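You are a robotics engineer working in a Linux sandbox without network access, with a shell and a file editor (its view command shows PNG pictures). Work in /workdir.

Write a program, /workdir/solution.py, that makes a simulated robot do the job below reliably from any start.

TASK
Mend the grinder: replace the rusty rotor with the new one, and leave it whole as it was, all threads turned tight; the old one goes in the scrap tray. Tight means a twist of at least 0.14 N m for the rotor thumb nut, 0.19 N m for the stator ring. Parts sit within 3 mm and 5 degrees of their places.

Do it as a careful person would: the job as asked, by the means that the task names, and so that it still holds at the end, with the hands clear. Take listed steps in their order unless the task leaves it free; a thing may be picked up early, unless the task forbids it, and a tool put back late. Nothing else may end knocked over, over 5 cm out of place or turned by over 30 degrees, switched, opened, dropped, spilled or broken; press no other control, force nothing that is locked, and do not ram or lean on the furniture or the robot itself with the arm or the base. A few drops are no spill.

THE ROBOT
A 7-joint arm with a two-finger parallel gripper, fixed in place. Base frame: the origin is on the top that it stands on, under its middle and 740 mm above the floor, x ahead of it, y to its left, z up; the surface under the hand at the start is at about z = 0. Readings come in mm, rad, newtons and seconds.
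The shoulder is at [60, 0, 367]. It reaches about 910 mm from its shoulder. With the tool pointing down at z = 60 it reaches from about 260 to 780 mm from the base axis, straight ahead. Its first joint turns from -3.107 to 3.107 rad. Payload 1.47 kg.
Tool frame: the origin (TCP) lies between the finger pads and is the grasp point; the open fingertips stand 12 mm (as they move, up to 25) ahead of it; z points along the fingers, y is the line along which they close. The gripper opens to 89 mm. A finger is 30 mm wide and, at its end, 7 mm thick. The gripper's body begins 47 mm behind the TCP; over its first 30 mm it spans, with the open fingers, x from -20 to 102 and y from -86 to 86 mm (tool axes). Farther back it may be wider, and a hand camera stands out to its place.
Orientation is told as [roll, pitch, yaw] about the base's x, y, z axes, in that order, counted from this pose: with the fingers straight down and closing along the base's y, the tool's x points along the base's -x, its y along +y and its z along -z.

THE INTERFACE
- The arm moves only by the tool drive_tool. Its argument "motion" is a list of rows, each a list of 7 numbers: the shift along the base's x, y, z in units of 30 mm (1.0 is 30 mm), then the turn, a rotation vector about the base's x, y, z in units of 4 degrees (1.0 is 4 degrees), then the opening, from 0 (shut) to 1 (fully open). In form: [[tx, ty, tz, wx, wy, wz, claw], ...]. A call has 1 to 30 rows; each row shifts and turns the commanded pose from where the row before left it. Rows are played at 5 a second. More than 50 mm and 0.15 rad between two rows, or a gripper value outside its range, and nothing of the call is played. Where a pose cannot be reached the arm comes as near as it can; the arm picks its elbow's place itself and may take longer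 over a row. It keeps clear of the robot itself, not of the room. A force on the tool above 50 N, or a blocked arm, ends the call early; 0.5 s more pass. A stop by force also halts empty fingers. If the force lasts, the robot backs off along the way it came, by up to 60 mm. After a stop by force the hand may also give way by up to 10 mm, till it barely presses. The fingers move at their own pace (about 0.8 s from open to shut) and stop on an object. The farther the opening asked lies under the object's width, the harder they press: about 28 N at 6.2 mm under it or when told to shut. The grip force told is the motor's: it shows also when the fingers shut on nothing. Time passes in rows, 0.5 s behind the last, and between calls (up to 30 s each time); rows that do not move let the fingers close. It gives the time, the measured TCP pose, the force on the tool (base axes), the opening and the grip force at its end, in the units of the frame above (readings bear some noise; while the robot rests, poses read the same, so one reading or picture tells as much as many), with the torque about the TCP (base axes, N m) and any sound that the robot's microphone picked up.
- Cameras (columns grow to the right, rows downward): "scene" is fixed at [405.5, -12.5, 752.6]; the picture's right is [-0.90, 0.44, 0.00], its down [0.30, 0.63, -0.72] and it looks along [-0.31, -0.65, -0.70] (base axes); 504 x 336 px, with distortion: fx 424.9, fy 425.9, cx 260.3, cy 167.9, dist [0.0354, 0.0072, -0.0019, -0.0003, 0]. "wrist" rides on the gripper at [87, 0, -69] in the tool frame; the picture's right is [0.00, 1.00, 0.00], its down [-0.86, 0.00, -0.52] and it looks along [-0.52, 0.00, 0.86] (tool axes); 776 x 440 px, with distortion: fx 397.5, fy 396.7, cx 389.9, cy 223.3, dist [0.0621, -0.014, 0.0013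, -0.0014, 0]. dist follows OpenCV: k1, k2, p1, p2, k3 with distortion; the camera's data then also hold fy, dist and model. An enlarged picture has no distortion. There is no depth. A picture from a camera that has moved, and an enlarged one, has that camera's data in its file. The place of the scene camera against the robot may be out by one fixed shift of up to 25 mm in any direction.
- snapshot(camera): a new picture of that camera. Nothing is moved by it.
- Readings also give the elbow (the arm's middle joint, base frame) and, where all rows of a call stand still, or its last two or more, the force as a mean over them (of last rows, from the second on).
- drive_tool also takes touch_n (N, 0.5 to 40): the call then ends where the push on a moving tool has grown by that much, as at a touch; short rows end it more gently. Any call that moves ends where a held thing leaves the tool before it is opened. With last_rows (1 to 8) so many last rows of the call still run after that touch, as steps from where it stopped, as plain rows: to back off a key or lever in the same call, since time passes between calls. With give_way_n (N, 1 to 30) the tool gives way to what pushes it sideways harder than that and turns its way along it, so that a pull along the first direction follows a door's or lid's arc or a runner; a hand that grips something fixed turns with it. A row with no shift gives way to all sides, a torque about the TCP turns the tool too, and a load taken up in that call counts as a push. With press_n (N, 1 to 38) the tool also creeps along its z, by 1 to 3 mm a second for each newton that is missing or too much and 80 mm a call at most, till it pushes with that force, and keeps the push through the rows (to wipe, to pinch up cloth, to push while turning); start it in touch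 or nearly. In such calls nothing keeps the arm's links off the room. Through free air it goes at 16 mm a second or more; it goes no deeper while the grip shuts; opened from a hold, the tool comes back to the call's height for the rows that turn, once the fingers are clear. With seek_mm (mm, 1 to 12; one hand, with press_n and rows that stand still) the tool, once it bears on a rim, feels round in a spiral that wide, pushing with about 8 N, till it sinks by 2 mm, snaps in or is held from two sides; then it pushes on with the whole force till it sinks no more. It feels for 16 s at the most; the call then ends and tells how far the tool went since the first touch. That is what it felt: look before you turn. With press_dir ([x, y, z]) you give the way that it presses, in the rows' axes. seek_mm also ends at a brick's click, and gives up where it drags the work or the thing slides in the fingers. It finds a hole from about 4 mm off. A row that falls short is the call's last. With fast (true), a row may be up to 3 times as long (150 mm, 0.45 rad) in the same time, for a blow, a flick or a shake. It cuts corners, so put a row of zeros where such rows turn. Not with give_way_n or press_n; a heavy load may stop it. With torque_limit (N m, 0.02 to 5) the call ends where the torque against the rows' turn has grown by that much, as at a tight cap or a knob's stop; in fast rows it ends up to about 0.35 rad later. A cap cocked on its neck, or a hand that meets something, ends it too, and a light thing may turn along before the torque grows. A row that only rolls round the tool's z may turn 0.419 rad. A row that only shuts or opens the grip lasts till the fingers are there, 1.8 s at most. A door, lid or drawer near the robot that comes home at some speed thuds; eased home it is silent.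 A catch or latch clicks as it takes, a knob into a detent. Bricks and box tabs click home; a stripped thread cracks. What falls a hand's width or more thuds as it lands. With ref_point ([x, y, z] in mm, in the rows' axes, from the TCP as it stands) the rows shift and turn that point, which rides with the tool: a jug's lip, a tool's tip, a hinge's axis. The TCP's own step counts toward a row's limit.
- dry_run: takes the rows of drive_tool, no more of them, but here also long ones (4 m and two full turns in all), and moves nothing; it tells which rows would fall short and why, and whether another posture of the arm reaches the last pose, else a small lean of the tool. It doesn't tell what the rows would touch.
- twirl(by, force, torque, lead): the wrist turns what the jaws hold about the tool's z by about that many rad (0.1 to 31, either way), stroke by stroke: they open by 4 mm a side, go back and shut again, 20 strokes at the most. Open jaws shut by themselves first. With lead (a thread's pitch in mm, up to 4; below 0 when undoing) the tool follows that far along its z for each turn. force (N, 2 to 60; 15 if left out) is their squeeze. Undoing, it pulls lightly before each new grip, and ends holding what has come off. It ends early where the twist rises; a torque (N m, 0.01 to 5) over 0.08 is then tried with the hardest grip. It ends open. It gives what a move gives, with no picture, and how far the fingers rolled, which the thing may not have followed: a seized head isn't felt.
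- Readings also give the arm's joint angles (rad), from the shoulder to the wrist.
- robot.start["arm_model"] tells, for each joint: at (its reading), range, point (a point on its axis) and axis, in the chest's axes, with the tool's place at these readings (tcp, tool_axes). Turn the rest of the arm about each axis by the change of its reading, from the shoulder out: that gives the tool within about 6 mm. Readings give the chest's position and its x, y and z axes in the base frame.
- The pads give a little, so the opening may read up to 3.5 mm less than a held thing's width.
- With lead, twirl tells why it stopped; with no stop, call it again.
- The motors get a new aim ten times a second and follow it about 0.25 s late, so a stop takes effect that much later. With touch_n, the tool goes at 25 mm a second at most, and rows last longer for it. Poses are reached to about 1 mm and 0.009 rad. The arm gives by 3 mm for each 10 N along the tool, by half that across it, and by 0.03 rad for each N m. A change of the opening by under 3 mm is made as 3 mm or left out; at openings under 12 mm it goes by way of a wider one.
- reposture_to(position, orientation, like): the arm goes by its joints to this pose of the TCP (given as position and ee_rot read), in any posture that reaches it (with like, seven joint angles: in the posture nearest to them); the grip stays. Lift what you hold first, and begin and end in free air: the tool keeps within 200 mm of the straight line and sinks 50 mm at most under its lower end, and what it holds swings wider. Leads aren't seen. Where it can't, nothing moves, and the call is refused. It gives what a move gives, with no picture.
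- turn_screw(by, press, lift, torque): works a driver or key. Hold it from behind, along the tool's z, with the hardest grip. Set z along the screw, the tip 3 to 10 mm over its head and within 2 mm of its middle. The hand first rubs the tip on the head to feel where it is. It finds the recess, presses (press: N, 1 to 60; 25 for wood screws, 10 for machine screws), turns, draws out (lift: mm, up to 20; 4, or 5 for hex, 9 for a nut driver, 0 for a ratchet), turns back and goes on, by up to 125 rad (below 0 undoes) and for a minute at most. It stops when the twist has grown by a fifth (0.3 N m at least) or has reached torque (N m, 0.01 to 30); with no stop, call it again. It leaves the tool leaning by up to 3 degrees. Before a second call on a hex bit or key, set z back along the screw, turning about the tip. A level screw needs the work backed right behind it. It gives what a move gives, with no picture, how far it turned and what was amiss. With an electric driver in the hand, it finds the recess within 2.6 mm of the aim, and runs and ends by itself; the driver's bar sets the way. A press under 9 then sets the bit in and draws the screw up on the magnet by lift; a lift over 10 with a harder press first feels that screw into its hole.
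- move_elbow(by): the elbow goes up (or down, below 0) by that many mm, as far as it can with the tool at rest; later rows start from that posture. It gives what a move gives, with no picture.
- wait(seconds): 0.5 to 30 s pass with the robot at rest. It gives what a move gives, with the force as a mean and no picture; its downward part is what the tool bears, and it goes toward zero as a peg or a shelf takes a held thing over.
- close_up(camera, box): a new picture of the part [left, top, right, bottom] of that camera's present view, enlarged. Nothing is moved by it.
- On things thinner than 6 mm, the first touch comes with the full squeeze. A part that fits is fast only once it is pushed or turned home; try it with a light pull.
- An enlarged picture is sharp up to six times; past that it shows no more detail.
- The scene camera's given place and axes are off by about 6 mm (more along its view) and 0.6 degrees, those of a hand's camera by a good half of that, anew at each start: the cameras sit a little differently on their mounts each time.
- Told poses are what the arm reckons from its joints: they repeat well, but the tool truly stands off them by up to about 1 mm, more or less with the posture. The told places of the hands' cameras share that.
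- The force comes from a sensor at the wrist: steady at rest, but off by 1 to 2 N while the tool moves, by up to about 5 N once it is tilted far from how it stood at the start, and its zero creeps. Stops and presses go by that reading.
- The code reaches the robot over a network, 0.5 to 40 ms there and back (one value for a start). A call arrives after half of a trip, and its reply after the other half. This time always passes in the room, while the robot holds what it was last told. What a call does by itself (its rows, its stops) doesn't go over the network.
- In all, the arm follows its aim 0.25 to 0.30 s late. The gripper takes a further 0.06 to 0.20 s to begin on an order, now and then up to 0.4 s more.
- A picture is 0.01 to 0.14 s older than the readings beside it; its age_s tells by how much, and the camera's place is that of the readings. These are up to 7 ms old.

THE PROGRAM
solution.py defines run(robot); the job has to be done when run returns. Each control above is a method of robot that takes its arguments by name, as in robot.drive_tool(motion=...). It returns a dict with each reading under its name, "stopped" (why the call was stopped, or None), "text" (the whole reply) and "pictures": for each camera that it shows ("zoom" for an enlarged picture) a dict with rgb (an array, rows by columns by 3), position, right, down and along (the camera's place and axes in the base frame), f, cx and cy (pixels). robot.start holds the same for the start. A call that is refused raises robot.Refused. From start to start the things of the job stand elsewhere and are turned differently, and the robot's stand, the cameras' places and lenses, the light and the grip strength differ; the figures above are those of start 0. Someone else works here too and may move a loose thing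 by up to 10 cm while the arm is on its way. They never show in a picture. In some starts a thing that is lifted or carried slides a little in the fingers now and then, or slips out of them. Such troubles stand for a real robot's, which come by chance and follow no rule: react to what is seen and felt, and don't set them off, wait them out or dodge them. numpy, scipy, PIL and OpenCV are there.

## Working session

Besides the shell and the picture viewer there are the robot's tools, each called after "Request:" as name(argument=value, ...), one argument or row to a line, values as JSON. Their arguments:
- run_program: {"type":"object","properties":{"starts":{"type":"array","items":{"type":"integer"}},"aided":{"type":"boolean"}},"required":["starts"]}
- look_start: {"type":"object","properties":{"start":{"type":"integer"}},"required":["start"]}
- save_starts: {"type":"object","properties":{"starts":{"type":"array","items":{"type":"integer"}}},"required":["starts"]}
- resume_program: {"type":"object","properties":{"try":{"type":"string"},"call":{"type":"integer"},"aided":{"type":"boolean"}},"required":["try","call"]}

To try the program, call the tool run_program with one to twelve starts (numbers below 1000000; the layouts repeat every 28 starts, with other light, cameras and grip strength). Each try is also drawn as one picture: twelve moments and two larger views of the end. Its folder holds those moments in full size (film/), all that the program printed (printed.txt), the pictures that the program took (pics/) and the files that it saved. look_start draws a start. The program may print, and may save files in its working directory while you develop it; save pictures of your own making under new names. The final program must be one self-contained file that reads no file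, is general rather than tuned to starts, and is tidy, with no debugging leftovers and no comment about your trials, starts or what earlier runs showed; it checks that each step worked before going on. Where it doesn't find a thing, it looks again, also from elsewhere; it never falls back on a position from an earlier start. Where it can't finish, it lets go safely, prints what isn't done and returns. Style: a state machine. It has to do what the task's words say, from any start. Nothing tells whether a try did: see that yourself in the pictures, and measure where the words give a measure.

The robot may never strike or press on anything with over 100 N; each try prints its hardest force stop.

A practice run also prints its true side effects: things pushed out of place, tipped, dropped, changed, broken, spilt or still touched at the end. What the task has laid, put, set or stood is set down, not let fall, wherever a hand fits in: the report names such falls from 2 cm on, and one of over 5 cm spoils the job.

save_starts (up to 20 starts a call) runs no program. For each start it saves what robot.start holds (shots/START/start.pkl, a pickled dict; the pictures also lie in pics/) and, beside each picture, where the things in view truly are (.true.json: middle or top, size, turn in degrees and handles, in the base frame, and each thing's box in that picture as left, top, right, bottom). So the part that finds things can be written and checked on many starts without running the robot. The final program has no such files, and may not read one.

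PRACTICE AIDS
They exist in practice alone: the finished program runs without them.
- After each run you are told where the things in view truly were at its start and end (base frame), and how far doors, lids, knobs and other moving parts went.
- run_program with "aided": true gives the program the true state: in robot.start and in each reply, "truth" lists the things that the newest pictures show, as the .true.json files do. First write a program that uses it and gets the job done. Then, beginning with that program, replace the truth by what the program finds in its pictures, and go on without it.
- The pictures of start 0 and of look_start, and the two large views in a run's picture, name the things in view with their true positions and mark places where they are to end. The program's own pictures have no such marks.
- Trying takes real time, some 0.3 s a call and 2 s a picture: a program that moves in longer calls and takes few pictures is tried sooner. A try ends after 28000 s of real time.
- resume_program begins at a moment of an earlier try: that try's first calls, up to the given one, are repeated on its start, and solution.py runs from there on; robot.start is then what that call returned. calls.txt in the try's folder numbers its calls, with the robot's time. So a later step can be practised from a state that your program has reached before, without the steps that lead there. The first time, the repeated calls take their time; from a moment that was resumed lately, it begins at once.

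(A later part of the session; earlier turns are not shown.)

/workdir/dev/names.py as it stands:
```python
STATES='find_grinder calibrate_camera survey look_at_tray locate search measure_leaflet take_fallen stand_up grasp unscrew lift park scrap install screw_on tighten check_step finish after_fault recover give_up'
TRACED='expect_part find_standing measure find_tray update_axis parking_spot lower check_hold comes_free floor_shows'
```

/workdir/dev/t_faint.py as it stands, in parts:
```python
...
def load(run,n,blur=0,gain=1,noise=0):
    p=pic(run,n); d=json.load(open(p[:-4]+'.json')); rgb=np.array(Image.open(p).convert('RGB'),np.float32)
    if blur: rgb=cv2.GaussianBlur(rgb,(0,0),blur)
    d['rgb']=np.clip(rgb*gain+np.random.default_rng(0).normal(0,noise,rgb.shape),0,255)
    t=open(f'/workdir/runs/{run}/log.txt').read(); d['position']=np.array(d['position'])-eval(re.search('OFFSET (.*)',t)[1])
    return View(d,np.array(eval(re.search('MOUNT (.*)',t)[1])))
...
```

```bash
cd /workdir && sed -n 960,1442p solution.py
```

```text
                views.append(view)
                feet.append(foot)
        if len(views) < 4:
            raise Fault('the lid does not show from all sides')
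        self.mount, foot, error = calibrate(views, self.lid, feet)
        if error > 0.5:
            raise Fault('the views of the lid do not agree')
        self.camera_offset = at(np.mean(offsets, 0), 0)
        self.axis = foot[:2] - self.camera_offset[:2]
        face = foot + at(unit(np.arange(36) * np.pi / 18)[:, None] * [[20], [25]], self.lid.circles[0][1])
        self.views, self.gains = views, white_balance([view.colours(face)[0] for view in views])
        for view in views:
            view.rgb *= self.gains
        for part in self.parts[:-1]:
            part.foot = at(self.axis, part.seat)

        def plate_match(yaw):
            self.frame = unit(yaw + np.array([0, np.pi / 2]))
            inside, outside = (at(self.to_base([[(s * u, v) for v in range(-50, 170, 5)] for s in (-1, 1)]), PLATE_Z)
                               for u in (56, 65))
            return sum(view.shows(BLUE, inside).sum() + view.shows(GREEN, outside).sum() for view in views)

        plate_match(max(np.radians(np.arange(360)), key=plate_match))
        return self.survey

    def survey(self):
        """Maps the bare board and finds the tray and the new rotor."""
        plan = grid(self.axis, 110, 4.0)
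        bare = np.any([view.shows(GREEN, at(plan, BOARD_Z)) for view in self.views], 0)
        for count, view in enumerate(self.board_views(), 1):
            bare |= view.shows(GREEN, at(plan, BOARD_Z))
            if self.tray is None:
                self.tray = self.find_tray(view)
            if self.new_rotor.foot is None:
                self.new_rotor.foot = view.find(self.new_rotor, at(self.arm.aim, BOARD_Z), 260)
            if count > 1 and self.tray is not None and self.new_rotor.foot is not None:
                self.board = plan, cv2.morphologyEx(bare.astype(np.uint8), cv2.MORPH_CLOSE, np.ones((2, 2))) > 0
                return self.begin_step
        raise Stuck('the scrap tray was not found' if self.tray is None else 'the new rotor was not found')

    # ------------------------------------------------------------ states: taking a part

    def begin_step(self):
        """A step is a part and where it has to go."""
        if not self.steps:
            return self.finish
        return self.look_at_tray if self.steps[0][1] == 'tray' else self.locate

    def look_at_tray(self):
        """Measures the tray's place anew, while the hand is still empty."""
        tray = self.find_tray(self.look_from(at(self.tray + 18 * unit(self.arm.bearing(self.tray)), 250)))
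        if tray is None:
            tray = next((t for t in map(self.find_tray, self.board_views()) if t is not None), None)
        if tray is None:
            raise Stuck('the scrap tray was not found')
        self.tray = tray
        return self.locate

    def lean_to_reach(self):
        """The lean that the hand needs at the part in work; 0 if it gets there upright."""
        arm, part = self.arm, self.part
        return arm.lean_for(at(part.foot, 150)) + 0.05 if arm.lean_for(part.foot + [0, 0, part.grip]) else 0.0

    def locate(self):
        """Stands the hand over the part and measures its place."""
        arm, part = self.arm, self.part
        for _ in range(3):
            lean = self.lean_to_reach()
            if self.on_axis(part):
                heading = arm.bearing(self.axis) - (STROKE if part.pitch else 0.0)
            else:
                wanted = arm.bearing(self.axis) + (STROKE if part.pitch else wrap(part.turned))
                heading = self.best_heading(part.foot, wanted, lean)[0]
            arm.opening = part.opening
            self.fly(part.foot + [0, 0, part.viewed_from], heading, lean)
            view = self.look()
            foot = self.expect_part(view, 30)
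            shift, part.foot = apart(foot, part.foot), foot
            if self.steps[0][1] == 'tray' == self.place_of(part, view):
                return self.check_step
            if shift < 6:
                if foot[2] == part.seat:
                    self.axis = foot[:2]
                return self.grasp
        raise Fault(f'the {part.name} is not where it seemed to be')

    def misses_at(self, foot):
        """How often the part in work was not to be had at that place."""
        return sum(np.linalg.norm(foot - spot) < 10 for spot in self.missed)

    def find_standing(self, views, place):
        """The foot of the part in work, if two views agree that it stands on the grinder or near that place."""
        part, sightings = self.part, []
        areas = [(at(self.axis, part.seat + rise), 12) for rise in range(0, 13, 2)]
        for area in areas + [(at(place, z), 200) for z in (TABLE_Z, BOARD_Z, TRAY_Z, PLATE_Z)]:
            feet = [foot for view in views if (foot := view.find(part, *area)) is not None]
            sightings += [(apart(one, other), (one + other) / 2) for one, other in combinations(feet, 2)]
        for spread, foot in sorted(sightings, key=lambda sighting: sighting[0]):
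            on_grinder = foot[2] > PLATE_Z
            missed = self.misses_at(foot) > on_grinder
            taken = not on_grinder and any(apart(foot, other.foot) < 25 for other in self.others())
            if spread < 6 and not missed and not taken and not self.leaflet.covers(self.to_grinder(foot)):
                return foot if on_grinder else at(foot, self.floor_at(foot))
        return None

    def least_likeness(self, pose):
        """Steel hardly stands out from the bare table, so there a fainter sight of the part is worth one try."""
        faint = self.floor_at(pose) == TABLE_Z and all(apart(pose, spot) > 15 for spot in self.missed)
        return self.part.likeness - 0.07 * faint

    def find_fallen(self, views, place):
        """The pose in which the part in work lies near that place, checked from close by, or None."""
        part = self.part
        guesses = [best_pose(views, part, resting_poses(part, points), self.axis)
                   for points in self.resting_places(place, 170)]
        for score, guess in sorted(guesses, key=lambda guess: -guess[0]):
            if score and score > self.least_likeness(guess) - 0.09:
                near = at(grid(guess, 3, 5.0).reshape(-1, 2), guess[2] - part.underside(guess[5]))
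                z = max(self.column_top(self.others()), guess[2] + part.underside(-guess[5])) + 50
                views = list(self.views_round(guess, max(z, self.over_leaflet(guess[:3]))))
                score, pose = best_pose(views, part, np.vstack([guess, resting_poses(part, near)]), self.axis)
                if score and score > self.least_likeness(pose):
                    return pose
                self.arm.rise_to(250)
        return None

    def search(self):
        """Looks for the part from high up: round the place where it was last, then along the board and beside it."""
        part, (plan, bare) = self.part, self.board
        u, v = self.to_grinder(part.foot)
        along = sorted((-270, -90, 90, 270), key=lambda other: abs(other - u))
        self.arm.rise_to(250)
        for place in self.to_base([(u, min(v, BACK_OF_BOARD))] + [(x, row) for row in self.rows for x in along]):
            views = list(self.views_round(place, 250))
            bare |= np.any([view.shows(GREEN, at(plan, BOARD_Z)) for view in views], 0)
            if (foot := self.find_standing(views, place)) is not None:
                part.foot = foot
                return self.locate
            if (pose := self.find_fallen(views, place)) is not None:
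                return partial(self.take_fallen, pose)
        if BACK_OF_BOARD not in self.rows:
            return self.measure_leaflet
        if not self.missed:
            raise Stuck(f'the {part.name} was not found')
        self.missed = []
        return self.search

    def measure_leaflet(self):
        """Finds the leaflet's foot, a long straight edge on the table, so that the search can go on in front of it."""
        plan = grid((0, 300), 200, 2.0)
        edges, counts = 0, 1
        for place in self.to_base([(-130, BACK_OF_BOARD), (130, BACK_OF_BOARD)]):
            for view in self.views_round(place, 280):
                rgb, seen = view.colours(at(self.to_base(plan), TABLE_Z))
                edges, counts = edges - edge_field(rgb).real * seen, counts + seen
        edges *= (self.floor_at(self.to_base(plan - (0, 20))) == TABLE_Z) / counts     # not the board's own edge
        feet = np.array(list(product(range(-150, 151, 10), range(210, 340, 2), np.arange(-0.42, 0.43, 0.015))))
        lines = feet[:, None, :2] + unit(feet[:, 2:]) * LEAFLET_WIDTH * np.linspace(-0.5, 0.5, 40)[:, None]
        scores = edges[tuple(np.rint((lines - plan[0, 0]) / 2).astype(int).T)].mean(0)
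        if scores.max() > 0.35:
            u, v, turn = feet[scores.argmax()]
            self.leaflet = Leaflet((u, v - 5), turn, LEAFLET_WIDTH / 2 + 30)
        self.rows.insert(0, BACK_OF_BOARD)
        return self.search

    def grips(self, pose, lean):
        """The ways to take the part in that pose from above. A leaning hand has only one heading."""
        part, bearing, upright = self.part, self.arm.bearing(pose), pose[5] > 0.75
        yaw, slope = np.arctan2(pose[4], pose[3]), np.hypot(*pose[3:5])
        height, rise, width = part.waist, 8, 2 * part.radius
        if upright:
            height, rise, width = part.grip - FINGER_AHEAD, FINGER_AHEAD + 15 * slope, part.width
        across = pose[:3] + pose[3:] * (height - part.height / 2) + [0, 0, rise], width
        lengthwise = pose[:3] + [0, 0, 8], part.height
        ways, leeway = [(0, 0.0, *across), (1, np.pi, *across)], np.pi / 2 if lean else 0.3
        if slope < 0.25:
            ways, leeway = ways[:1], np.pi
        elif upright:
            ways, leeway = ways + [(1, side * np.pi / 2, *across) for side in (-1, 1)], np.pi / 4
        elif slope > 0.9:
            ways += [(2 if slope > 0.98 else 9, side * np.pi / 2, *lengthwise) for side in (-1, 1)]
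        lowest = part.foot[2] + FINGER_AHEAD + 3 + 15 * np.sin(lean)
        highest = pose[2] + part.underside(-pose[5]) + FINGER_AHEAD - 7
        for (cost, askew, middle, width), roll in product(ways, [0.0] if lean else np.linspace(-2.85, 2.85, 58)):
            heading = bearing - roll
            if (off := abs(wrap(heading - yaw - askew))) > leeway:
                continue
            off *= slope >= 0.25
            opening = min(width + 16 + 0.6 * width * off * slope, FULL_OPENING)
            for shift, lift in product((0, -7, 7, -14, 14), (0, 6, 13)):
                aim = at(middle[:2] + shift * unit(heading), max(middle[2], lowest) + lift)
                if shift == lift == 0 or (abs((aim - pose[:3])[:2] @ unit(heading)) < 16 and aim[2] < highest):
                    extra = 6 * slope * off + abs(roll) / 6 + (abs(shift) + lift) / 3
                    yield Grip(cost + extra, aim, heading, askew, width, opening)

    def best_grip(self, pose, lean):
        """The handiest grip that has room and has not failed before."""
        def cost(grip):
            outline = grip.aim + hand_outline(grip.opening) @ tool_axes(grip.heading, lean).T
            room = self.clearance(outline[None])[0]
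            failed = np.sum(np.cos(np.subtract(self.headings, grip.heading)) > 0.9)
            return grip.cost + max(4 - room, 0) + 20 * (room < 0) + 5 * failed

        return min(self.grips(pose, lean), key=cost)

    def take_fallen(self, pose):
        """Grips a part that has fallen: across its axis, with the camera at its top end, if there is room."""
        arm, part = self.arm, self.part
        if part is self.nut and pose[5] < 0.75 and pose[3:] @ (*unit(self.top_way), 3) < 0:     # its ends look alike
            pose[3:] *= -1
        part.foot = at(pose, max(pose[2] - part.underside(pose[5]), self.floor_at(pose)))
        if self.steps[0][1] == 'tray' and self.floor_at(pose) == TRAY_Z > part.foot[2] - 5:
            return self.end_step
        self.note(f'the {part.name} does not stand up')
        if pose[5] > 0.99 and part.foot[2] < self.floor_at(pose) + 4 and not self.misses_at(part.foot):
            part.foot[2] = self.floor_at(pose)
            return self.locate
        lean, top = self.lean_to_reach(), pose[2] + part.underside(-pose[5])
        grip = self.best_grip(pose, lean)
        self.headings.append(grip.heading)
        arm.opening = grip.opening
        self.fly(at(grip.aim, max(top + 70, self.column_top() + 45)), grip.heading, lean)
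        self.reach_round(grip.aim, top + 5, grip.width, slack=grip.width / 4)
        self.tipped = np.arccos(pose[5]) + lean, grip.askew if abs(self.width - grip.width) < 4 else np.pi
        self.draw_up()
        self.headings = []
        return self.stand_up

    def stand_up(self):
        """Leans the hand till the tipped part is nearly upright, and lets it settle on the board.

        A part that is held the wrong way for that is laid down where there is room to take it anew.
        """
        arm, part, (tilt, askew) = self.arm, self.part, self.tipped
        leans = [0.0] if askew or tilt < 0.3 else np.minimum(tilt, [1.3 if part.radius > 25 else 1.2, 1.05])
        foot, heading, lean = self.parking_spot(leans, askew)
        aim, bearing = foot - tool_axes(heading, lean) @ self.nominal_hold(lean), arm.bearing(foot)
        self.carry(aim, bearing - np.clip(wrap(bearing - heading - askew), -2.8, 2.8))
        while arm.lean < lean:
            arm.raise_elbow(slack=0.25)
            self.carry(aim, heading, min(arm.lean + 0.35, lean))
        if not arm.move_z(BOARD_Z + 15, step=3, touch_n=3) or not self.held():
            raise Fault(f'the {part.name} did not come down on the board')
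        self.let_go()
        part.foot, self.top_way = foot, heading
        return self.search

    def grasp(self):
        """Takes the standing part and checks how it sits in the fingers."""
        arm, part = self.arm, self.part
        hold = self.nominal_hold(arm.lean)
        aim = part.foot - tool_axes(arm.heading, arm.lean) @ hold
        self.reach_round(aim, part.foot[2] + part.height, part.width)
        part.turned -= arm.heading
        self.check_hold()
        if abs(self.hold[0] - hold[0]) > 8:
            self.let_go()
            raise Fault(f'the fingers took the {part.name} by its side')
        return self.unscrew if part.pitch and self.on_axis(part) else self.lift

    def turn(self, angle, rate, **limits):
        """Turns the held part along its thread; above 0 undoes it. Tells whether a limit stopped it."""
        arm, part = self.arm, self.part
        heading, foot = arm.heading, self.held_foot()
        rise = np.array([0, 0, part.pitch / (2 * np.pi)])
        count = int(np.ceil(abs(angle) / min(rate, 1.5 / (abs(self.hold[0]) + 1))))
        turns = np.linspace(0, angle, count + 1)[1:]
        stopped = arm.play([(self.aim_for(foot + t * rise, heading + t), heading + t, 0.0) for t in turns], **limits)
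        part.foot = at(self.axis, part.foot[2]) + (arm.heading - heading) * rise
        if not self.held():
            raise Fault(f'the fingers lost the {part.name}')
        return stopped

    def regrip(self, roll):
        """Takes the part on its thread anew, with the wrist at that roll. Tells how much the grip alone twists it."""
        arm, part = self.arm, self.part
        arm.set_opening(part.width + 12)
        arm.raise_elbow()
        self.hold = self.nominal_hold(0.0)
        heading = arm.bearing(self.axis) - roll
        arm.settle(self.aim_for(part.foot, heading), heading, step=1.5, rate=0.41)
        zero = arm.now['ft_torque'][2]
        self.close_on(part.width)
        return float(np.clip(arm.now['ft_torque'][2] - zero, -0.1, 0.1))

    def comes_free(self):
        """Whether a light pull raises the held part; if not, the hand goes back."""
        arm = self.arm
        aim, z = arm.aim, arm.position[2]
        arm.move_z(aim[2] + 7, step=1.5, touch_n=9)
        if arm.position[2] > z + 4:
            return True
        arm.move(aim)
        return False

    def unscrew(self):
        """Undoes the part stroke by stroke, till a light pull brings it off its thread."""
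        arm, part = self.arm, self.part
        thread_end = part.seat + part.thread - 0.5
        while part.foot[2] < thread_end + 2 * part.pitch:
            if part.foot[2] > thread_end and self.comes_free():
                return self.lift
            if arm.roll < 0.5 - STROKE:
                self.regrip(STROKE)
            self.turn(arm.roll + STROKE, 0.41)
        raise Fault(f'the {part.name} does not come off its thread')

    def draw_up(self):
        """Raises the held part gently off what it stands on."""
        arm, part = self.arm, self.part
        clear = self.column_top() + self.hold[2] + 8 if apart(self.held_foot(), self.axis) < 25 else 0
        if arm.move_z(max(clear, arm.aim[2] + 8), step=5, touch_n=15):
            raise Fault(f'the {part.name} sticks')
        if not self.held():
            raise Fault(f'the fingers lost the {part.name}')

    def lift(self):
        """Raises the part. One that was taken with a leaning hand is first put down nearer by."""
        self.draw_up()
        goal = 'board' if self.grip_lean else self.steps[0][1]
        return {'board': self.park, 'tray': self.scrap, 'grinder': self.install}[goal]

    # ------------------------------------------------------------ states: putting a part down

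    def lower(self, z):
        """Lowers the held part till it touches, which should be with the TCP at z. Tells how much higher that was."""
        if not self.arm.move_z(z + 8, step=6, touch_n=5):
            self.arm.move_z(z - 6, step=1.5, touch_n=4)
        if not self.held():
            raise Fault(f'the fingers lost the {self.part.name}')
        return self.arm.position[2] - z

    def park(self):
        """Stands the held part on a bare spot of the board."""
        part = self.part
        foot, heading, lean = self.parking_spot([self.grip_lean])
        self.carry(self.aim_for(foot, heading, lean), heading, lean)
        free = self.may_lower(self.check_hold(), GREEN, foot, part.radius + 15 * lean + np.array([-2, 2]))
        if not free or abs(self.lower(self.aim_for(foot, heading, lean)[2])) > 5:
            raise Fault(f'the {part.name} did not come down on the board')
        self.let_go()
        part.foot[2] = BOARD_Z
        return self.check_step

    def scrap(self):
        """Sets the held part down in the tray."""
        arm, part = self.arm, self.part
        heading = arm.bearing(self.tray)
        foot = at(self.tray - (20 * unit(heading) if arm.lean_for(at(self.tray, 45)) else 0), TRAY_Z)
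        lean = arm.lean_for(at(foot, 45))
        aim = foot + [0, 0, self.hold[2] * np.cos(lean) + part.radius * np.sin(lean)]
        self.carry(aim, heading, lean)
        if not self.may_lower(self.look(), RED, foot, (35, 45)) or abs(self.lower(aim[2])) > 8:
            raise Fault(f'the {part.name} did not come down in the tray')
        self.let_go(gap=12)
        part.foot[2] = TRAY_Z
        return self.check_step

    def install(self):
        """Brings the part over the spindle and lowers it to its seat, or to the start of its thread."""
        arm, part = self.arm, self.part
        bearing = arm.bearing(self.axis)
        roll = -STROKE if part.pitch else np.clip(wrap(bearing + part.turned), -STROKE, STROKE)
        self.carry(self.aim_for(at(self.axis, part.seat), bearing - roll), bearing - roll)
        self.check_hold()
        aim = self.aim_for(at(self.axis, part.seat + part.thread), arm.heading)
        arm.settle(at(aim, self.column_top() + self.hold[2] + 6))
        centred = self.lower(aim[2]) < 1.5 or arm.move(arm.aim, press_n=8, seek_mm=4)
        rise = arm.position[2] - aim[2]
        if part is self.nut and rise < -2.5:
            self.tipped = np.pi, 0.0
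            raise Fault(f'the {part.name} is upside down and slides over its thread')
        if not -5 < rise < 2.5 or not self.held() or (part.pitch and (rise < -2.5 or not centred)):
            raise Fault(f'the {part.name} did not go into its place')
        if part.pitch:
            return self.screw_on
        self.let_go()
        part.foot = at(self.axis, part.seat)
        return self.check_step

    def screw_on(self):
        """Runs the part down its thread, slowly at the end, till the twist rises."""
        arm, part = self.arm, self.part
        part.foot = at(self.axis, part.seat + part.thread - 1)
        arm.move_z(part.foot[2] + self.hold[2])
        done, length = 0.0, 2 * np.pi * (part.thread - 0.5) / part.pitch
        while done < length + 2 * np.pi:
            if arm.roll > STROKE - 0.3:
                if done < 2.5 * STROKE and self.comes_free():
                    break
                self.regrip(-STROKE)
            heading, quick = arm.heading, length - 1.5 - done
            angle = min(STROKE - arm.roll, quick if quick > 0.3 else np.inf)
            stopped = self.turn(-angle, 0.41 if quick > 0.3 else 0.12, torque_limit=1.1 * part.twist)
            done += heading - arm.heading
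            part.foot[2] = max(part.foot[2], part.seat)
            if stopped:
                if done < length - np.pi:
                    raise Fault(f'the {part.name} binds on its thread')
                return self.tighten
        raise Fault(f'the {part.name} does not take its thread')

    def tighten(self):
        """Turns the part with a new grip till it resists with more than the twist asked for."""
        part = self.part
        for factor in (1.6, 1.6, 1.25):
            part.foot[2] = part.seat
            twist = self.regrip(-0.5)
            if self.turn(-0.9, 0.04, torque_limit=factor * part.twist - twist):
                self.let_go()
                part.foot = at(self.axis, part.seat)
                return self.check_step
        raise Fault(f'the {part.name} does not get tight')

    def check_step(self):
        """Looks whether the part stands where it was put."""
        arm, (part, goal) = self.arm, self.steps[0]
        above = at(arm.aim, part.foot[2] + part.viewed_from)
        arm.settle(arm.within_reach(above, arm.heading, arm.lean))
        view = self.look()
        part.foot = foot = self.expect_part(view, 45 if goal == 'tray' else 15)
        if self.place_of(part, view) != goal:
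            self.note(f'the {part.name} does not get to the {goal}')
            return self.begin_step
        if goal == 'grinder':
            if apart(foot, self.axis) > 5:
                raise Fault(f'the {part.name} is not seated')
            self.axis = foot[:2]
        return self.end_step

    def end_step(self):
        self.steps.pop(0)
        self.faults, self.missed, self.spots, self.headings = 0, [], [], []
        return self.begin_step

    def finish(self):
        with suppress(Fault):
            self.arm.rise_to(330)
        print('The grinder is whole and tight with its new rotor; the rusty one lies in the scrap tray.')

    # ------------------------------------------------------------ states: when something goes wrong

    def note(self, fault):
        """Counts a fault of the present step. A held part gets a few more chances to be put down."""
        self.faults += 1
        if self.faults > TRIES + (0 if self.hold is None else 3):
            raise Stuck(fault)

    def after_fault(self, fault):
        self.note(fault)
        return self.find_grinder if self.board is None else self.recover

    def recover(self):
        """Frees the hand, so that the part in work can be taken anew."""
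        part = self.part
        if self.hold is None:
            self.missed.append(part.foot)
        if self.hold is None or not self.held():
            self.let_go()
            return self.search
        if part.pitch and apart(self.held_foot(), self.axis) < 5 and not self.comes_free():
            self.let_go()
            part.foot = at(self.axis, np.clip(part.foot[2], part.seat, part.seat + part.thread))
            return self.locate
        self.draw_up()
        return self.park if self.tipped is None else self.stand_up

    def give_up(self, reason):
        """Sets down what the hand holds, draws back and tells what is left to do."""
        try:
            if self.hold is not None and self.held():
                self.arm.move_z(FINGER_AHEAD, step=3, touch_n=3)
            if self.arm.opening == 0:
                self.let_go()
            self.arm.rise_to(330)
        except (Fault, self.robot.Refused) as fault:
            print(f'The hand could not draw back: {fault}.')
        left = '; '.join(f'{part.name} to the {goal}' for part, goal in self.steps)
        print(f'Not finished: {reason}. Still to do: {left}.')


def run(robot):
    Job(robot).run()
```

```bash
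cd /workdir && sed -n 95,265p runs/080_start383/calls.txt | tr '\n' ';' ; echo; ls runs/080_start383/pics | grep png | tr '\n' ' '; echo; ls runs/080_start383/film; ls dev; cat build.sh
```

```text
95 134.1 s snapshot;96 135.5 s drive_tool;97 142.1 s drive_tool;98 142.8 s drive_tool;99 143.8 s drive_tool;100 144.7 s drive_tool;101 144.8 s snapshot;102 145.8 s drive_tool;103 147.4 s drive_tool;104 148.6 s drive_tool;105 148.6 s snapshot;106 152.1 s drive_tool;107 154.1 s drive_tool;108 156.8 s drive_tool;109 158.2 s drive_tool;110 160.7 s drive_tool;111 161.9 s drive_tool;112 164.6 s drive_tool;113 165.8 s drive_tool;114 168.3 s drive_tool;115 169.5 s drive_tool;116 172.2 s drive_tool;117 173.4 s drive_tool;118 175.9 s drive_tool;119 177.1 s drive_tool;120 179.9 s drive_tool;121 181.0 s drive_tool;122 183.6 s drive_tool;123 184.5 s drive_tool;124 187.3 s drive_tool;125 188.2 s drive_tool;126 189.4 s drive_tool;127 192.0 s drive_tool;128 192.9 s drive_tool;129 195.7 s drive_tool;130 196.8 s drive_tool;131 199.4 s drive_tool;132 200.5 s drive_tool;133 203.3 s drive_tool;134 204.4 s drive_tool;135 207.0 s drive_tool;136 208.2 s drive_tool;137 210.9 s drive_tool;138 212.1 s drive_tool;139 214.6 s drive_tool;140 216.0 s drive_tool;141 218.7 s drive_tool;142 220.3 s drive_tool;143 222.8 s drive_tool;144 224.4 s drive_tool;145 225.4 s drive_tool;146 227.0 s drive_tool;147 228.3 s drive_tool;148 229.5 s drive_tool;149 230.4 s drive_tool;150 234.2 s drive_tool;151 235.1 s drive_tool;152 235.1 s snapshot;153 238.5 s drive_tool;154 239.5 s drive_tool;155 239.5 s snapshot;156 245.4 s drive_tool;157 246.4 s drive_tool;158 246.4 s snapshot;159 260.3 s drive_tool;160 261.2 s drive_tool;161 261.2 s snapshot;162 264.6 s drive_tool;163 265.6 s drive_tool;164 265.6 s snapshot;165 271.5 s drive_tool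;166 272.5 s drive_tool;167 272.5 s snapshot;168 286.5 s drive_tool;169 287.5 s drive_tool;170 287.5 s snapshot;171 290.9 s drive_tool;172 291.8 s drive_tool;173 291.8 s snapshot;174 297.8 s drive_tool;175 298.8 s drive_tool;176 298.8 s snapshot;177 312.9 s drive_tool;178 313.9 s drive_tool;179 313.9 s snapshot;180 317.3 s drive_tool;181 318.2 s drive_tool;182 318.2 s snapshot;183 324.4 s drive_tool;184 325.4 s drive_tool;185 325.4 s snapshot;186 335.6 s drive_tool;187 337.4 s drive_tool;188 338.3 s drive_tool;189 338.3 s snapshot;190 341.5 s drive_tool;191 342.5 s drive_tool;192 343.4 s drive_tool;193 343.4 s snapshot;194 344.8 s move_elbow;195 350.6 s drive_tool;196 351.5 s drive_tool;197 351.5 s snapshot;198 362.1 s drive_tool;199 363.0 s drive_tool;200 363.0 s snapshot;201 366.2 s drive_tool;202 367.2 s drive_tool;203 367.2 s snapshot;204 372.8 s drive_tool;205 373.7 s drive_tool;206 374.7 s drive_tool;207 374.7 s snapshot;208 379.2 s drive_tool;209 380.2 s drive_tool;210 382.2 s drive_tool;211 384.6 s drive_tool;212 385.7 s drive_tool;213 386.9 s drive_tool;214 388.2 s drive_tool;215 389.9 s drive_tool;216 391.0 s drive_tool;217 392.0 s drive_tool;218 392.9 s drive_tool;219 392.9 s snapshot;220 396.4 s drive_tool;221 397.4 s drive_tool;222 398.4 s drive_tool;223 398.4 s snapshot;224 404.3 s drive_tool;225 405.2 s drive_tool;226 405.2 s snapshot;227 415.2 s drive_tool;228 416.1 s drive_tool;229 416.1 s snapshot;230 419.4 s drive_tool;231 420.4 s drive_tool;232 420.4 s snapshot;233 425.9 s drive_tool;234 426.9 s drive_tool;235 427.9 s drive_tool;236 427.9 s snapshot;237 430.4 s drive_tool;238 433.9 s drive_tool;239 434.9 s drive_tool;240 434.9 s snapshot;241 438.1 s drive_tool;242 439.0 s drive_tool;243 439.0 s snapshot;244 444.8 s drive_tool;245 445.8 s drive_tool;246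 445.8 s snapshot;247 455.8 s drive_tool;248 456.7 s drive_tool;249 456.7 s snapshot;250 459.9 s drive_tool;251 460.9 s drive_tool;252 460.9 s snapshot;253 466.4 s drive_tool;254 467.4 s drive_tool;255 468.4 s drive_tool;256 468.4 s snapshot;257 471.0 s drive_tool;258 474.1 s drive_tool;259 475.1 s drive_tool;260 475.1 s snapshot;261 478.4 s drive_tool;262 479.4 s drive_tool;263 479.4 s snapshot;264 485.4 s drive_tool;265 486.3 s drive_tool;
000_scene.png 000_wrist.png 002_scene.png 005_wrist.png 009_wrist.png 012_wrist.png 016_wrist.png 019_wrist.png 023_wrist.png 027_wrist.png 030_wrist.png 034_wrist.png 039_wrist.png 043_wrist.png 050_wrist.png 054_wrist.png 059_wrist.png 063_wrist.png 071_wrist.png 076_wrist.png 081_wrist.png 109_wrist.png 116_wrist.png 123_wrist.png 127_wrist.png 183_wrist.png 186_wrist.png 189_wrist.png 193_wrist.png 196_wrist.png 199_wrist.png 203_wrist.png 206_wrist.png 209_wrist.png 213_wrist.png 216_wrist.png 219_wrist.png 224_wrist.png 228_wrist.png 232_wrist.png 236_wrist.png 239_wrist.png 243_wrist.png 256_wrist.png 260_wrist.png 264_wrist.png 267_wrist.png 270_wrist.png 275_wrist.png 279_wrist.png 282_wrist.png 285_wrist.png 289_wrist.png 292_wrist.png 296_wrist.png 300_wrist.png 303_wrist.png 307_wrist.png 310_wrist.png 313_wrist.png 317_wrist.png 320_wrist.png 323_wrist.png 327_wrist.png 331_wrist.png 334_wrist.png 338_wrist.png 342_wrist.png 345_wrist.png 349_wrist.png 353_wrist.png 356_wrist.png 361_wrist.png 364_wrist.png 367_wrist.png 370_wrist.png 383_wrist.png 386_wrist.png 389_wrist.png 393_wrist.png 396_wrist.png 399_wrist.png 411_wrist.png 414_wrist.png 418_wrist.png 421_wrist.png 424_wrist.png 428_wrist.png 440_wrist.png 443_wrist.png 448_wrist.png 451_wrist.png 454_wrist.png 458_wrist.png 471_wrist.png 474_wrist.png 477_wrist.png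 480_wrist.png 483_wrist.png 488_wrist.png 492_wrist.png 495_wrist.png 498_wrist.png 502_wrist.png 505_wrist.png 510_wrist.png 514_wrist.png 517_wrist.png 520_wrist.png 523_wrist.png 526_wrist.png 530_wrist.png 533_wrist.png 536_wrist.png 540_wrist.png 543_wrist.png 547_wrist.png 552_wrist.png 556_wrist.png 559_wrist.png 563_wrist.png 574_wrist.png 578_wrist.png 582_wrist.png 585_wrist.png 589_wrist.png 593_wrist.png 598_wrist.png 601_wrist.png 604_wrist.png 608_wrist.png 611_wrist.png 614_wrist.png 626_wrist.png 629_wrist.png 632_wrist.png 635_wrist.png 638_wrist.png 642_wrist.png 646_wrist.png 650_wrist.png 653_wrist.png 656_wrist.png 659_wrist.png 663_wrist.png 667_wrist.png 670_wrist.png 675_wrist.png 678_wrist.png 681_wrist.png 684_wrist.png 687_wrist.png 690_wrist.png 693_wrist.png 696_wrist.png 700_wrist.png 704_wrist.png 707_wrist.png 710_wrist.png 715_wrist.png 727_wrist.png 730_wrist.png 734_wrist.png 738_wrist.png 741_wrist.png 744_wrist.png 749_wrist.png 752_wrist.png 755_wrist.png 758_wrist.png 761_wrist.png 765_wrist.png 776_wrist.png 780_wrist.png 783_wrist.png 787_wrist.png 790_wrist.png 794_wrist.png 
00_0s.png
01_44s.png
02_78s.png
03_131s.png
04_189s.png
05_336s.png
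06_485s.png
07_709s.png
08_834s.png
09_1030s.png
10_1207s.png
11_1464s.png
arm1.py
lay.py
lib0.py
log.py
main.py
main_v1.py
main_v10.py
main_v2.py
main_v3.py
main_v4.py
main_v5.py
main_v6.py
main_v7.py
main_v8.py
main_v9.py
mount1.npy
mount10.npy
mount12.npy
mount2.npy
mount236.npy
mount3.npy
mount4.npy
mount6.npy
names.py
off.py
pic.py
runs.py
set.pkl
t1.py
t2.py
t3.py
t4.py
t5.py
t6.py
t7.py
t8.py
t9.py
t_aim.py
t_all.py
t_band.py
t_bias.py
t_board.py
t_cam.py
t_case.py
t_col.py
t_col2.py
t_col3.py
t_faint.py
t_floor.py
t_heads.py
t_hold.py
t_leaf.py
t_leaf2.py
t_margins.py
t_room.py
t_room2.py
t_rot.py
t_scene.py
t_set.py
t_share.py
t_slides.py
t_slip.py
t_tip.py
t_turns.py
tip0.py
vis0.py
vis1.py
wrap.py
x_236.py
x_236b.py
x_adopt.py
x_behind.py
x_degrade.py
x_drops.py
x_floor.py
x_head.py
x_inject.py
x_lay.py
x_leaf.py
x_lean.py
x_margins.py
x_nut.py
x_tight.py
x_tight2.py
#!/bin/bash
# build.sh [extra.py [run call]]
cd /workdir
{ cat dev/main.py; cat dev/names.py; [ -n "$1" ] && cat $1; [ -n "$2" ] && grep "^$3 " runs/$2/states.txt | tail -1 | awk '{print "RESUME=(\"" $2 "\"," $1 ")"}'; cat dev/wrap.py; } > solution.py; python3 -c "import ast;ast.parse(open('solution.py').read())"
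```

```bash
cd /workdir && python3 - <<'E'
import json,glob,cv2,numpy as np
fs=sorted(glob.glob('runs/080_start383/pics/*_wrist.png'))
sel=[f for f in fs if 109<=int(f.split('/')[-1][:3])<=203]
ims=[]
for f in sel:
    im=cv2.imread(f); j=json.load(open(f[:-4]+'.json'))
    print(f[-13:], np.round(j['position'],0), j.get('t'), [k for k in j][:0])
    cv2.putText(im,f[-13:-10],(8,28),0,1,(0,255,255),2); ims.append(im)
while len(ims)%2: ims.append(ims[0]*0)
cv2.imwrite('/tmp/m383a.png',np.vstack([np.hstack(ims[i:i+2]) for i in range(0,6,2)]))
cv2.imwrite('/tmp/m383b.png',np.vstack([np.hstack(ims[i:i+2]) for i in range(6,len(ims),2)]))
print(json.load(open(sel[0][:-4]+'.json')))
E
cat dev/wrap.py; cat dev/names.py | head -50
```

```text
109_wrist.png [457. 136. 146.] None []
116_wrist.png [457. 136. 212.] None []
123_wrist.png [ 488. -140.  265.] None []
127_wrist.png [ 488. -140.  189.] None []
183_wrist.png [593. -72. 319.] None []
186_wrist.png [ 425. -186.  319.] None []
189_wrist.png [461.  84. 319.] None []
193_wrist.png [575. -50. 319.] None []
196_wrist.png [ 411. -170.  319.] None []
199_wrist.png [438. 100. 319.] None []
203_wrist.png [ 699. -203.  318.] None []
{'position': [457.0, 136.0, 146.0], 'right': [0.9679, 0.2515, -0.0022], 'down': [0.2165, -0.8288, 0.5159], 'along': [0.1278, -0.4997, -0.8567], 'f': 397.5, 'cx': 389.9, 'cy': 223.3, 'fy': 396.7, 'dist': [0.0621, -0.014, 0.0013, -0.0014, 0], 'model': 'radial', 'age_s': 0.03}


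# ======== development wrapper (not part of the final program) ========
import traceback as _tb, time as _time
_LOG=open('log.txt','w')
def _p(*a):
    print(*a,file=_LOG); _LOG.flush()
_STD=('t','position','ee_rot','force','ft_torque','grip_width','grip_force','joint angles','elbow',"joints allow a turn about the tool's z of",'chest position','chest axes','mean force')
class _Log:
    def __init__(s,robot): s._r=robot; s.start=robot.start; s.Refused=robot.Refused; s.n=0; s.T={}; s.note(robot.start); s.last=robot.start; s.rel={}
    def note(s,r):
        for t in r.get('truth',[]): s.T[t['name']]=t
    def __getattr__(s,name):
        def f(**kw):
            s.n+=1
            try: r=getattr(s._r,name)(**kw)
            except s.Refused as e:
                _p('#%d REFUSED'%s.n,e); raise
            old=dict(s.T); s.note(r)
            if 'position' in r and name!='snapshot':
                s.last=r
                extra=' | '.join(l for l in r['text'].split('\n') if l.split(':')[0] not in _STD).replace("; the commanded pose now lies on the row's line, as far along as the tool got",'').replace('the force on the tool changed by as much as was asked','touch').replace('; the commanded pose is now the measured one',';M')
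                _p('#%d %s%s t%.0f'%(s.n,name[:2],len(kw.get('motion',[])) or '',r['t']),r['position'],r['ee_rot'],'F',r.get('mean force',r['force']),'Tz',r['ft_torque'][2],'j',np.round(r['joint angles'],1).tolist(),'w',r['grip_width'],round(r['grip_force']),'E',round(r['elbow'][2]),extra)
            else: _p('#%d %s'%(s.n,name),kw.get('camera',''),r['text'][:90] if name=='dry_run' else '')
            for k,t in s.T.items():
                if 'centre' in t and 'tilt' in t and k in old and (t['centre'],t['tilt'])!=(old[k]['centre'],old[k]['tilt']):
                    _p('      ~',k,t['centre'],'tilt',t['tilt'],'yaw',t['yaw'],'rel',np.round(np.array(t['centre'])-s.last['position'],1).tolist())
            return r
        return f
def _fmt(x):
    if isinstance(x,np.ndarray): return str(np.round(x,2).tolist()) if x.size<9 else 'arr'
    if isinstance(x,(tuple,list)): return '('+', '.join(map(_fmt,x))+')'
    if isinstance(x,(float,np.floating)): return '%.2f'%x
    if isinstance(x,Part): return x.name
    return getattr(x,'__name__',None) or (str(x) if isinstance(x,(str,int,bool,np.bool_,type(None),Exception)) else '.')
_EV=[]
def _trace(cls,name,enter=False):
    f=getattr(cls,name)
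    def g(self,*a,**k):
        if enter: _p('== %s [%s]'%(name,self.steps[0][0].name if self.steps else ''),*map(_fmt,a))
        if name in('after_fault','give_up') and not (a and str(a[0])=='drop'): _EV.append('%s#%d:%s'%(self.steps[0][0].name if self.steps else '',self.robot.n,str(a[0])[:45] if a else name))
        r=f(self,*a,**k)
        if not enter: _p('   .',name,*map(_fmt,a),'->',_fmt(r),_fmt(self.axis) if name=='update_axis' else _fmt(self.hold) if name=='check_hold' else '')
        return r
    g.__name__=name; setattr(cls,name,g)
for _n in STATES.split():
    if hasattr(Job,_n): _trace(Job,_n,True)
for _n in TRACED.split():
    for _c in (Job,View):
        if hasattr(_c,_n) and not (_c is Job and _n in STATES.split()): _trace(_c,_n)
_settle=Arm.settle
def _s(self,aim,*a,**k):
    n=self.robot.n; _settle(self,aim,*a,**k); _p('   . settle',self.robot.n-n,_fmt(self.position-aim))
Arm.settle=_s
_ft=best_pose
def best_pose(views,part,poses,ax):
    t=_time.time(); r=_ft(views,part,poses,ax); _p('   . best_pose',part.name,len(poses),_fmt(r),'%.1fs'%(_time.time()-t)); return r
import pickle as _pk, zlib as _z, base64 as _b
def _save(job):
    d={k:getattr(job,k) for k in ('mount','camera_offset','axis','frame','tray','hold','width')}
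    d['parts']=[(p.foot,p.turned) for p in job.parts]; d['steps']=[(job.parts.index(p),g) for p,g in job.steps]
    d['board']=(job.board[0][110,110],np.packbits(job.board[1])); d['arm']={k:getattr(job.arm,k) for k in ('aim','heading','lean','opening','shoulder')}
    open('states.txt','a').write('%d %s\n'%(job.robot.n,_b.b64encode(_z.compress(_pk.dumps(d))).decode()))
def _load(job,text,n):
    d=_pk.loads(_z.decompress(_b.b64decode(text))); job.robot.n=n
    for p,(f,t) in zip(job.parts,d.pop('parts')): p.foot,p.turned=f,t
    job.steps=[(job.parts[i],g) for i,g in d.pop('steps')]
    m,b=d.pop('board'); job.board=grid(m,110,4.0),np.unpackbits(b)[:221*221].reshape(221,221)>0
    job.arm.__dict__.update(d.pop('arm')); job.arm.turn=attitude(job.arm.heading,job.arm.lean); job.__dict__.update(d)
    job.find_grinder=job.begin_step
_bs=Job.begin_step
def _bs2(self): _save(self); return _bs(self)
Job.begin_step=_bs2
def run(robot):
    if 'RESUME' in globals() or 'RESUME0' in globals(): robot.start.setdefault('arm_model',{'point':[[60,0,0]]*2})
    robot=_Log(robot); job=Job(robot)
    try:
        if 'RESUME' in globals(): _load(job,*RESUME)
        if 'PRE' in globals(): PRE(job)
        job.run()
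    except Exception:
        _p(_tb.format_exc()); print(_tb.format_exc()[-300:])
    _p('MOUNT',job.mount.tolist()); _p('OFFSET',job.camera_offset.tolist()); _p('EVENTS',_EV)
    print('t %.0f'%robot.last['t'],'; '.join(_EV)[:200])
STATES='find_grinder calibrate_camera survey look_at_tray locate search measure_leaflet take_fallen stand_up grasp unscrew lift park scrap install screw_on tighten check_step finish after_fault recover give_up'
TRACED='expect_part find_standing measure find_tray update_axis parking_spot lower check_hold comes_free floor_shows'
```

View /tmp/m383a.png

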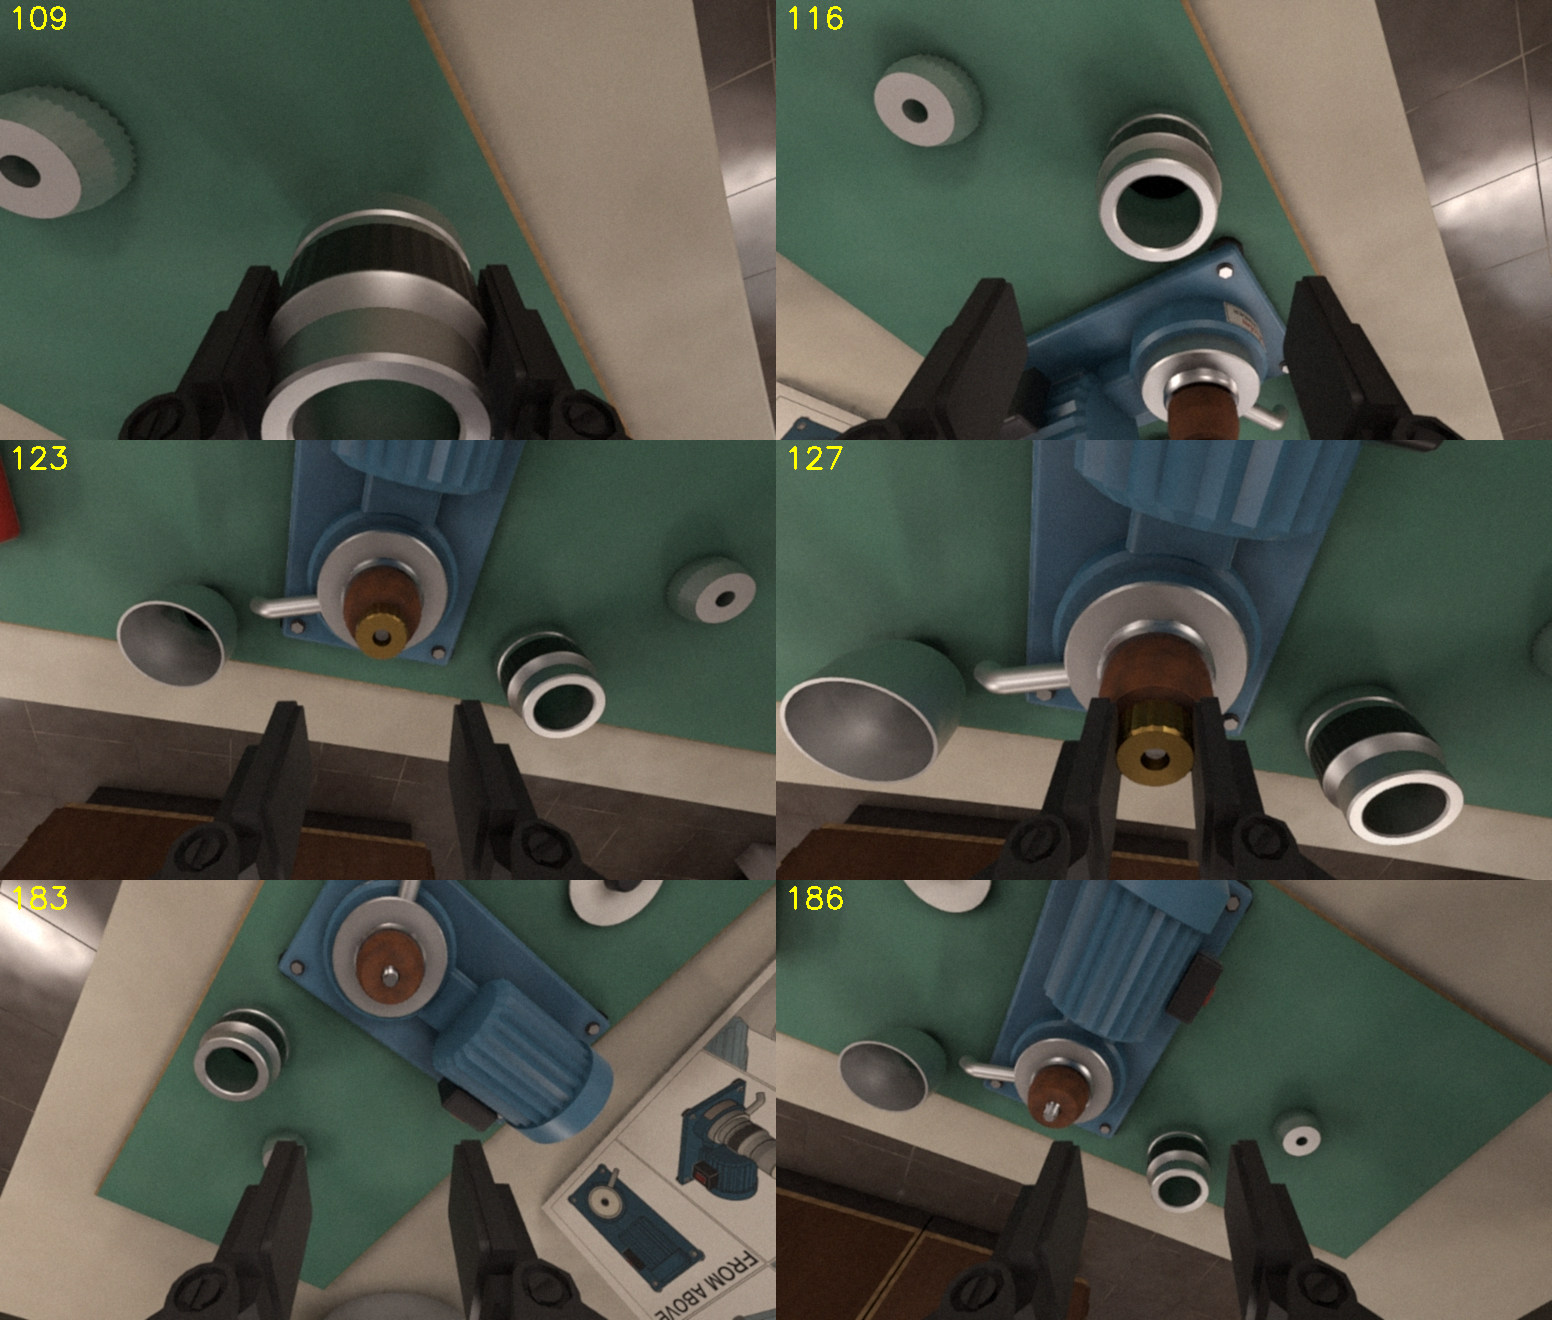

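```bash
cd /workdir && cat > solution.py <<'E'
def run(robot):
    print(robot.start['text'])
    print('stopped', robot.start.get('stopped'))
    r = robot.snapshot(camera='wrist')
    r = robot.snapshot(camera='scene')
E
cat > /tmp/m382.py <<'E'
import json,glob,cv2,numpy as np
fs=sorted(glob.glob('runs/080_start382/pics/*_wrist.png'))
for f in fs:
    j=json.load(open(f[:-4]+'.json')); print(f[-13:-10], np.round(j['position'],0).tolist(), end='; ')
E
python3 /tmp/m382.py
```

```text
000 [169.0, -286.0, 443.0]; 005 [134.0, -427.0, 399.0]; 008 [205.0, -446.0, 294.0]; 012 [282.0, -555.0, 388.0]; 015 [271.0, -554.0, 294.0]; 019 [333.0, -432.0, 359.0]; 022 [311.0, -397.0, 294.0]; 026 [395.0, -304.0, 369.0]; 029 [399.0, -640.0, 369.0]; 033 [318.0, -554.0, 332.0]; 038 [318.0, -554.0, 257.0]; 042 [247.0, -673.0, 142.0]; 049 [247.0, -673.0, 189.0]; 054 [318.0, -554.0, 303.0]; 059 [318.0, -554.0, 227.0]; 068 [396.0, -703.0, 319.0]; 072 [210.0, -628.0, 318.0]; 076 [456.0, -511.0, 320.0]; 080 [323.0, -582.0, 246.0]; 085 [178.0, -523.0, 245.0]; 089 [374.0, -434.0, 246.0]; 095 [463.0, -567.0, 237.0]; 098 [315.0, -538.0, 238.0]; 102 [484.0, -417.0, 238.0]; 129 [419.0, -480.0, 319.0]; 132 [221.0, -442.0, 319.0]; 136 [438.0, -280.0, 318.0]; 139 [394.0, -300.0, 203.0]; 144 [394.0, -300.0, 127.0]; 148 [394.0, -562.0, 154.0]; 155 [393.0, -563.0, 203.0]; 161 [195.0, -476.0, 263.0]; 165 [194.0, -476.0, 168.0]; 189 [370.0, -284.0, 146.0]; 196 [370.0, -284.0, 213.0]; 201 [195.0, -476.0, 264.0]; 206 [195.0, -476.0, 189.0]; 252 [192.0, -275.0, 134.0]; 258 [192.0, -274.0, 181.0]; 262 [274.0, -816.0, 347.0]; 266 [318.0, -554.0, 241.0]; 270 [318.0, -554.0, 166.0]; 273 [269.0, -793.0, 164.0]; 281 [269.0, -793.0, 201.0]; 285 [153.0, -298.0, 180.0]; 289 [153.0, -297.0, 106.0]; 292 [196.0, -477.0, 211.0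]; 300 [195.0, -477.0, 241.0]; 304 [192.0, -274.0, 182.0]; 308 [193.0, -275.0, 107.0]; 311 [338.0, -410.0, 214.0]; 369 [346.0, -532.0, 265.0]; 372 [370.0, -284.0, 213.0]; 381 [402.0, -466.0, 319.0]; 385 [204.0, -425.0, 319.0]; 388 [423.0, -264.0, 319.0]; 391 [327.0, -216.0, 213.0]; 395 [327.0, -216.0, 118.0]; 398 [338.0, -408.0, 230.0]; 433 [350.0, -527.0, 263.0]; 436 [254.0, -653.0, 203.0]; 440 [254.0, -653.0, 128.0]; 444 [335.0, -543.0, 253.0]; 451 [335.0, -543.0, 303.0]; 454 [247.0, -673.0, 189.0]; 458 [247.0, -673.0, 114.0]; 461 [318.0, -554.0, 277.0]; 468 [318.0, -554.0, 332.0]; 
```

Request:
resume_program(
  try="runs/080_start383",
  call=147,
)

```text
start 383: the program ran to its end; ended at 228 s after 2 calls; force stops 0; side effects: wc nut on the floor; picture: runs/081_start383/film.png
truly, at the start (base frame, mm): new rotor middle [366.0, 57.0, 21.0], turned 152.0 degrees; grinder hopper middle [534.0, -67.0, 134.0], turned 135.0 degrees; hopper lid middle [534.0, -67.0, 165.0], turned 135.0 degrees; stator ring middle [534.0, -67.0, 89.0], turned 135.0 degrees; scrap top [707.0, -276.0, 13.0], turned 135.0 degrees
truly, at the end (base frame, mm): new rotor middle [366.0, 57.0, 21.0], turned 152.0 degrees; grinder hopper middle [654.0, -108.0, 34.0], turned 133.0 degrees; hopper lid middle [558.0, -220.0, 22.0], turned 139.0 degrees; stator ring middle [478.0, 52.0, 39.0], turned -163.0 degrees; rusty rotor middle [534.0, -67.0, 81.0], turned 135.0 degrees; scrap top [707.0, -276.0, 13.0], turned 135.0 degrees; colloid grinder middle [499.0, -113.0, 56.0], turned 135.0 degrees; grinder kit board middle [502.0, -99.0, 5.0], turned 135.0 degrees; grinder leaflet middle [369.0, -388.0, 133.0], turned 148.0 degrees; scrap tray middle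 [707.0, -276.0, 22.0], turned 135.0 degrees
t: 228.3
position: [456.2, -53.6, 145.8]
ee_rot: [-0.004, -0.002, -1.277]
force: [0.6, 0.1, 0.1]
ft_torque: [0.01, 0.09, 0.01]
grip_width: 43.5
grip_force: 0.0
joint angles: [-0.48, 0.127, 0.337, 2.503, -0.087, 0.524, -1.932]
elbow: [144.0, -23.8, 651.0]
joints allow a turn about the tool's z of: [5.061, -1.222]
chest position: [0.0, 0.2, 366.9]
chest axes: [[1.0, 0.0, 0.0], [0.0, 1.0, 0.0], [0.0, 0.0, 1.0]]
stopped None
```

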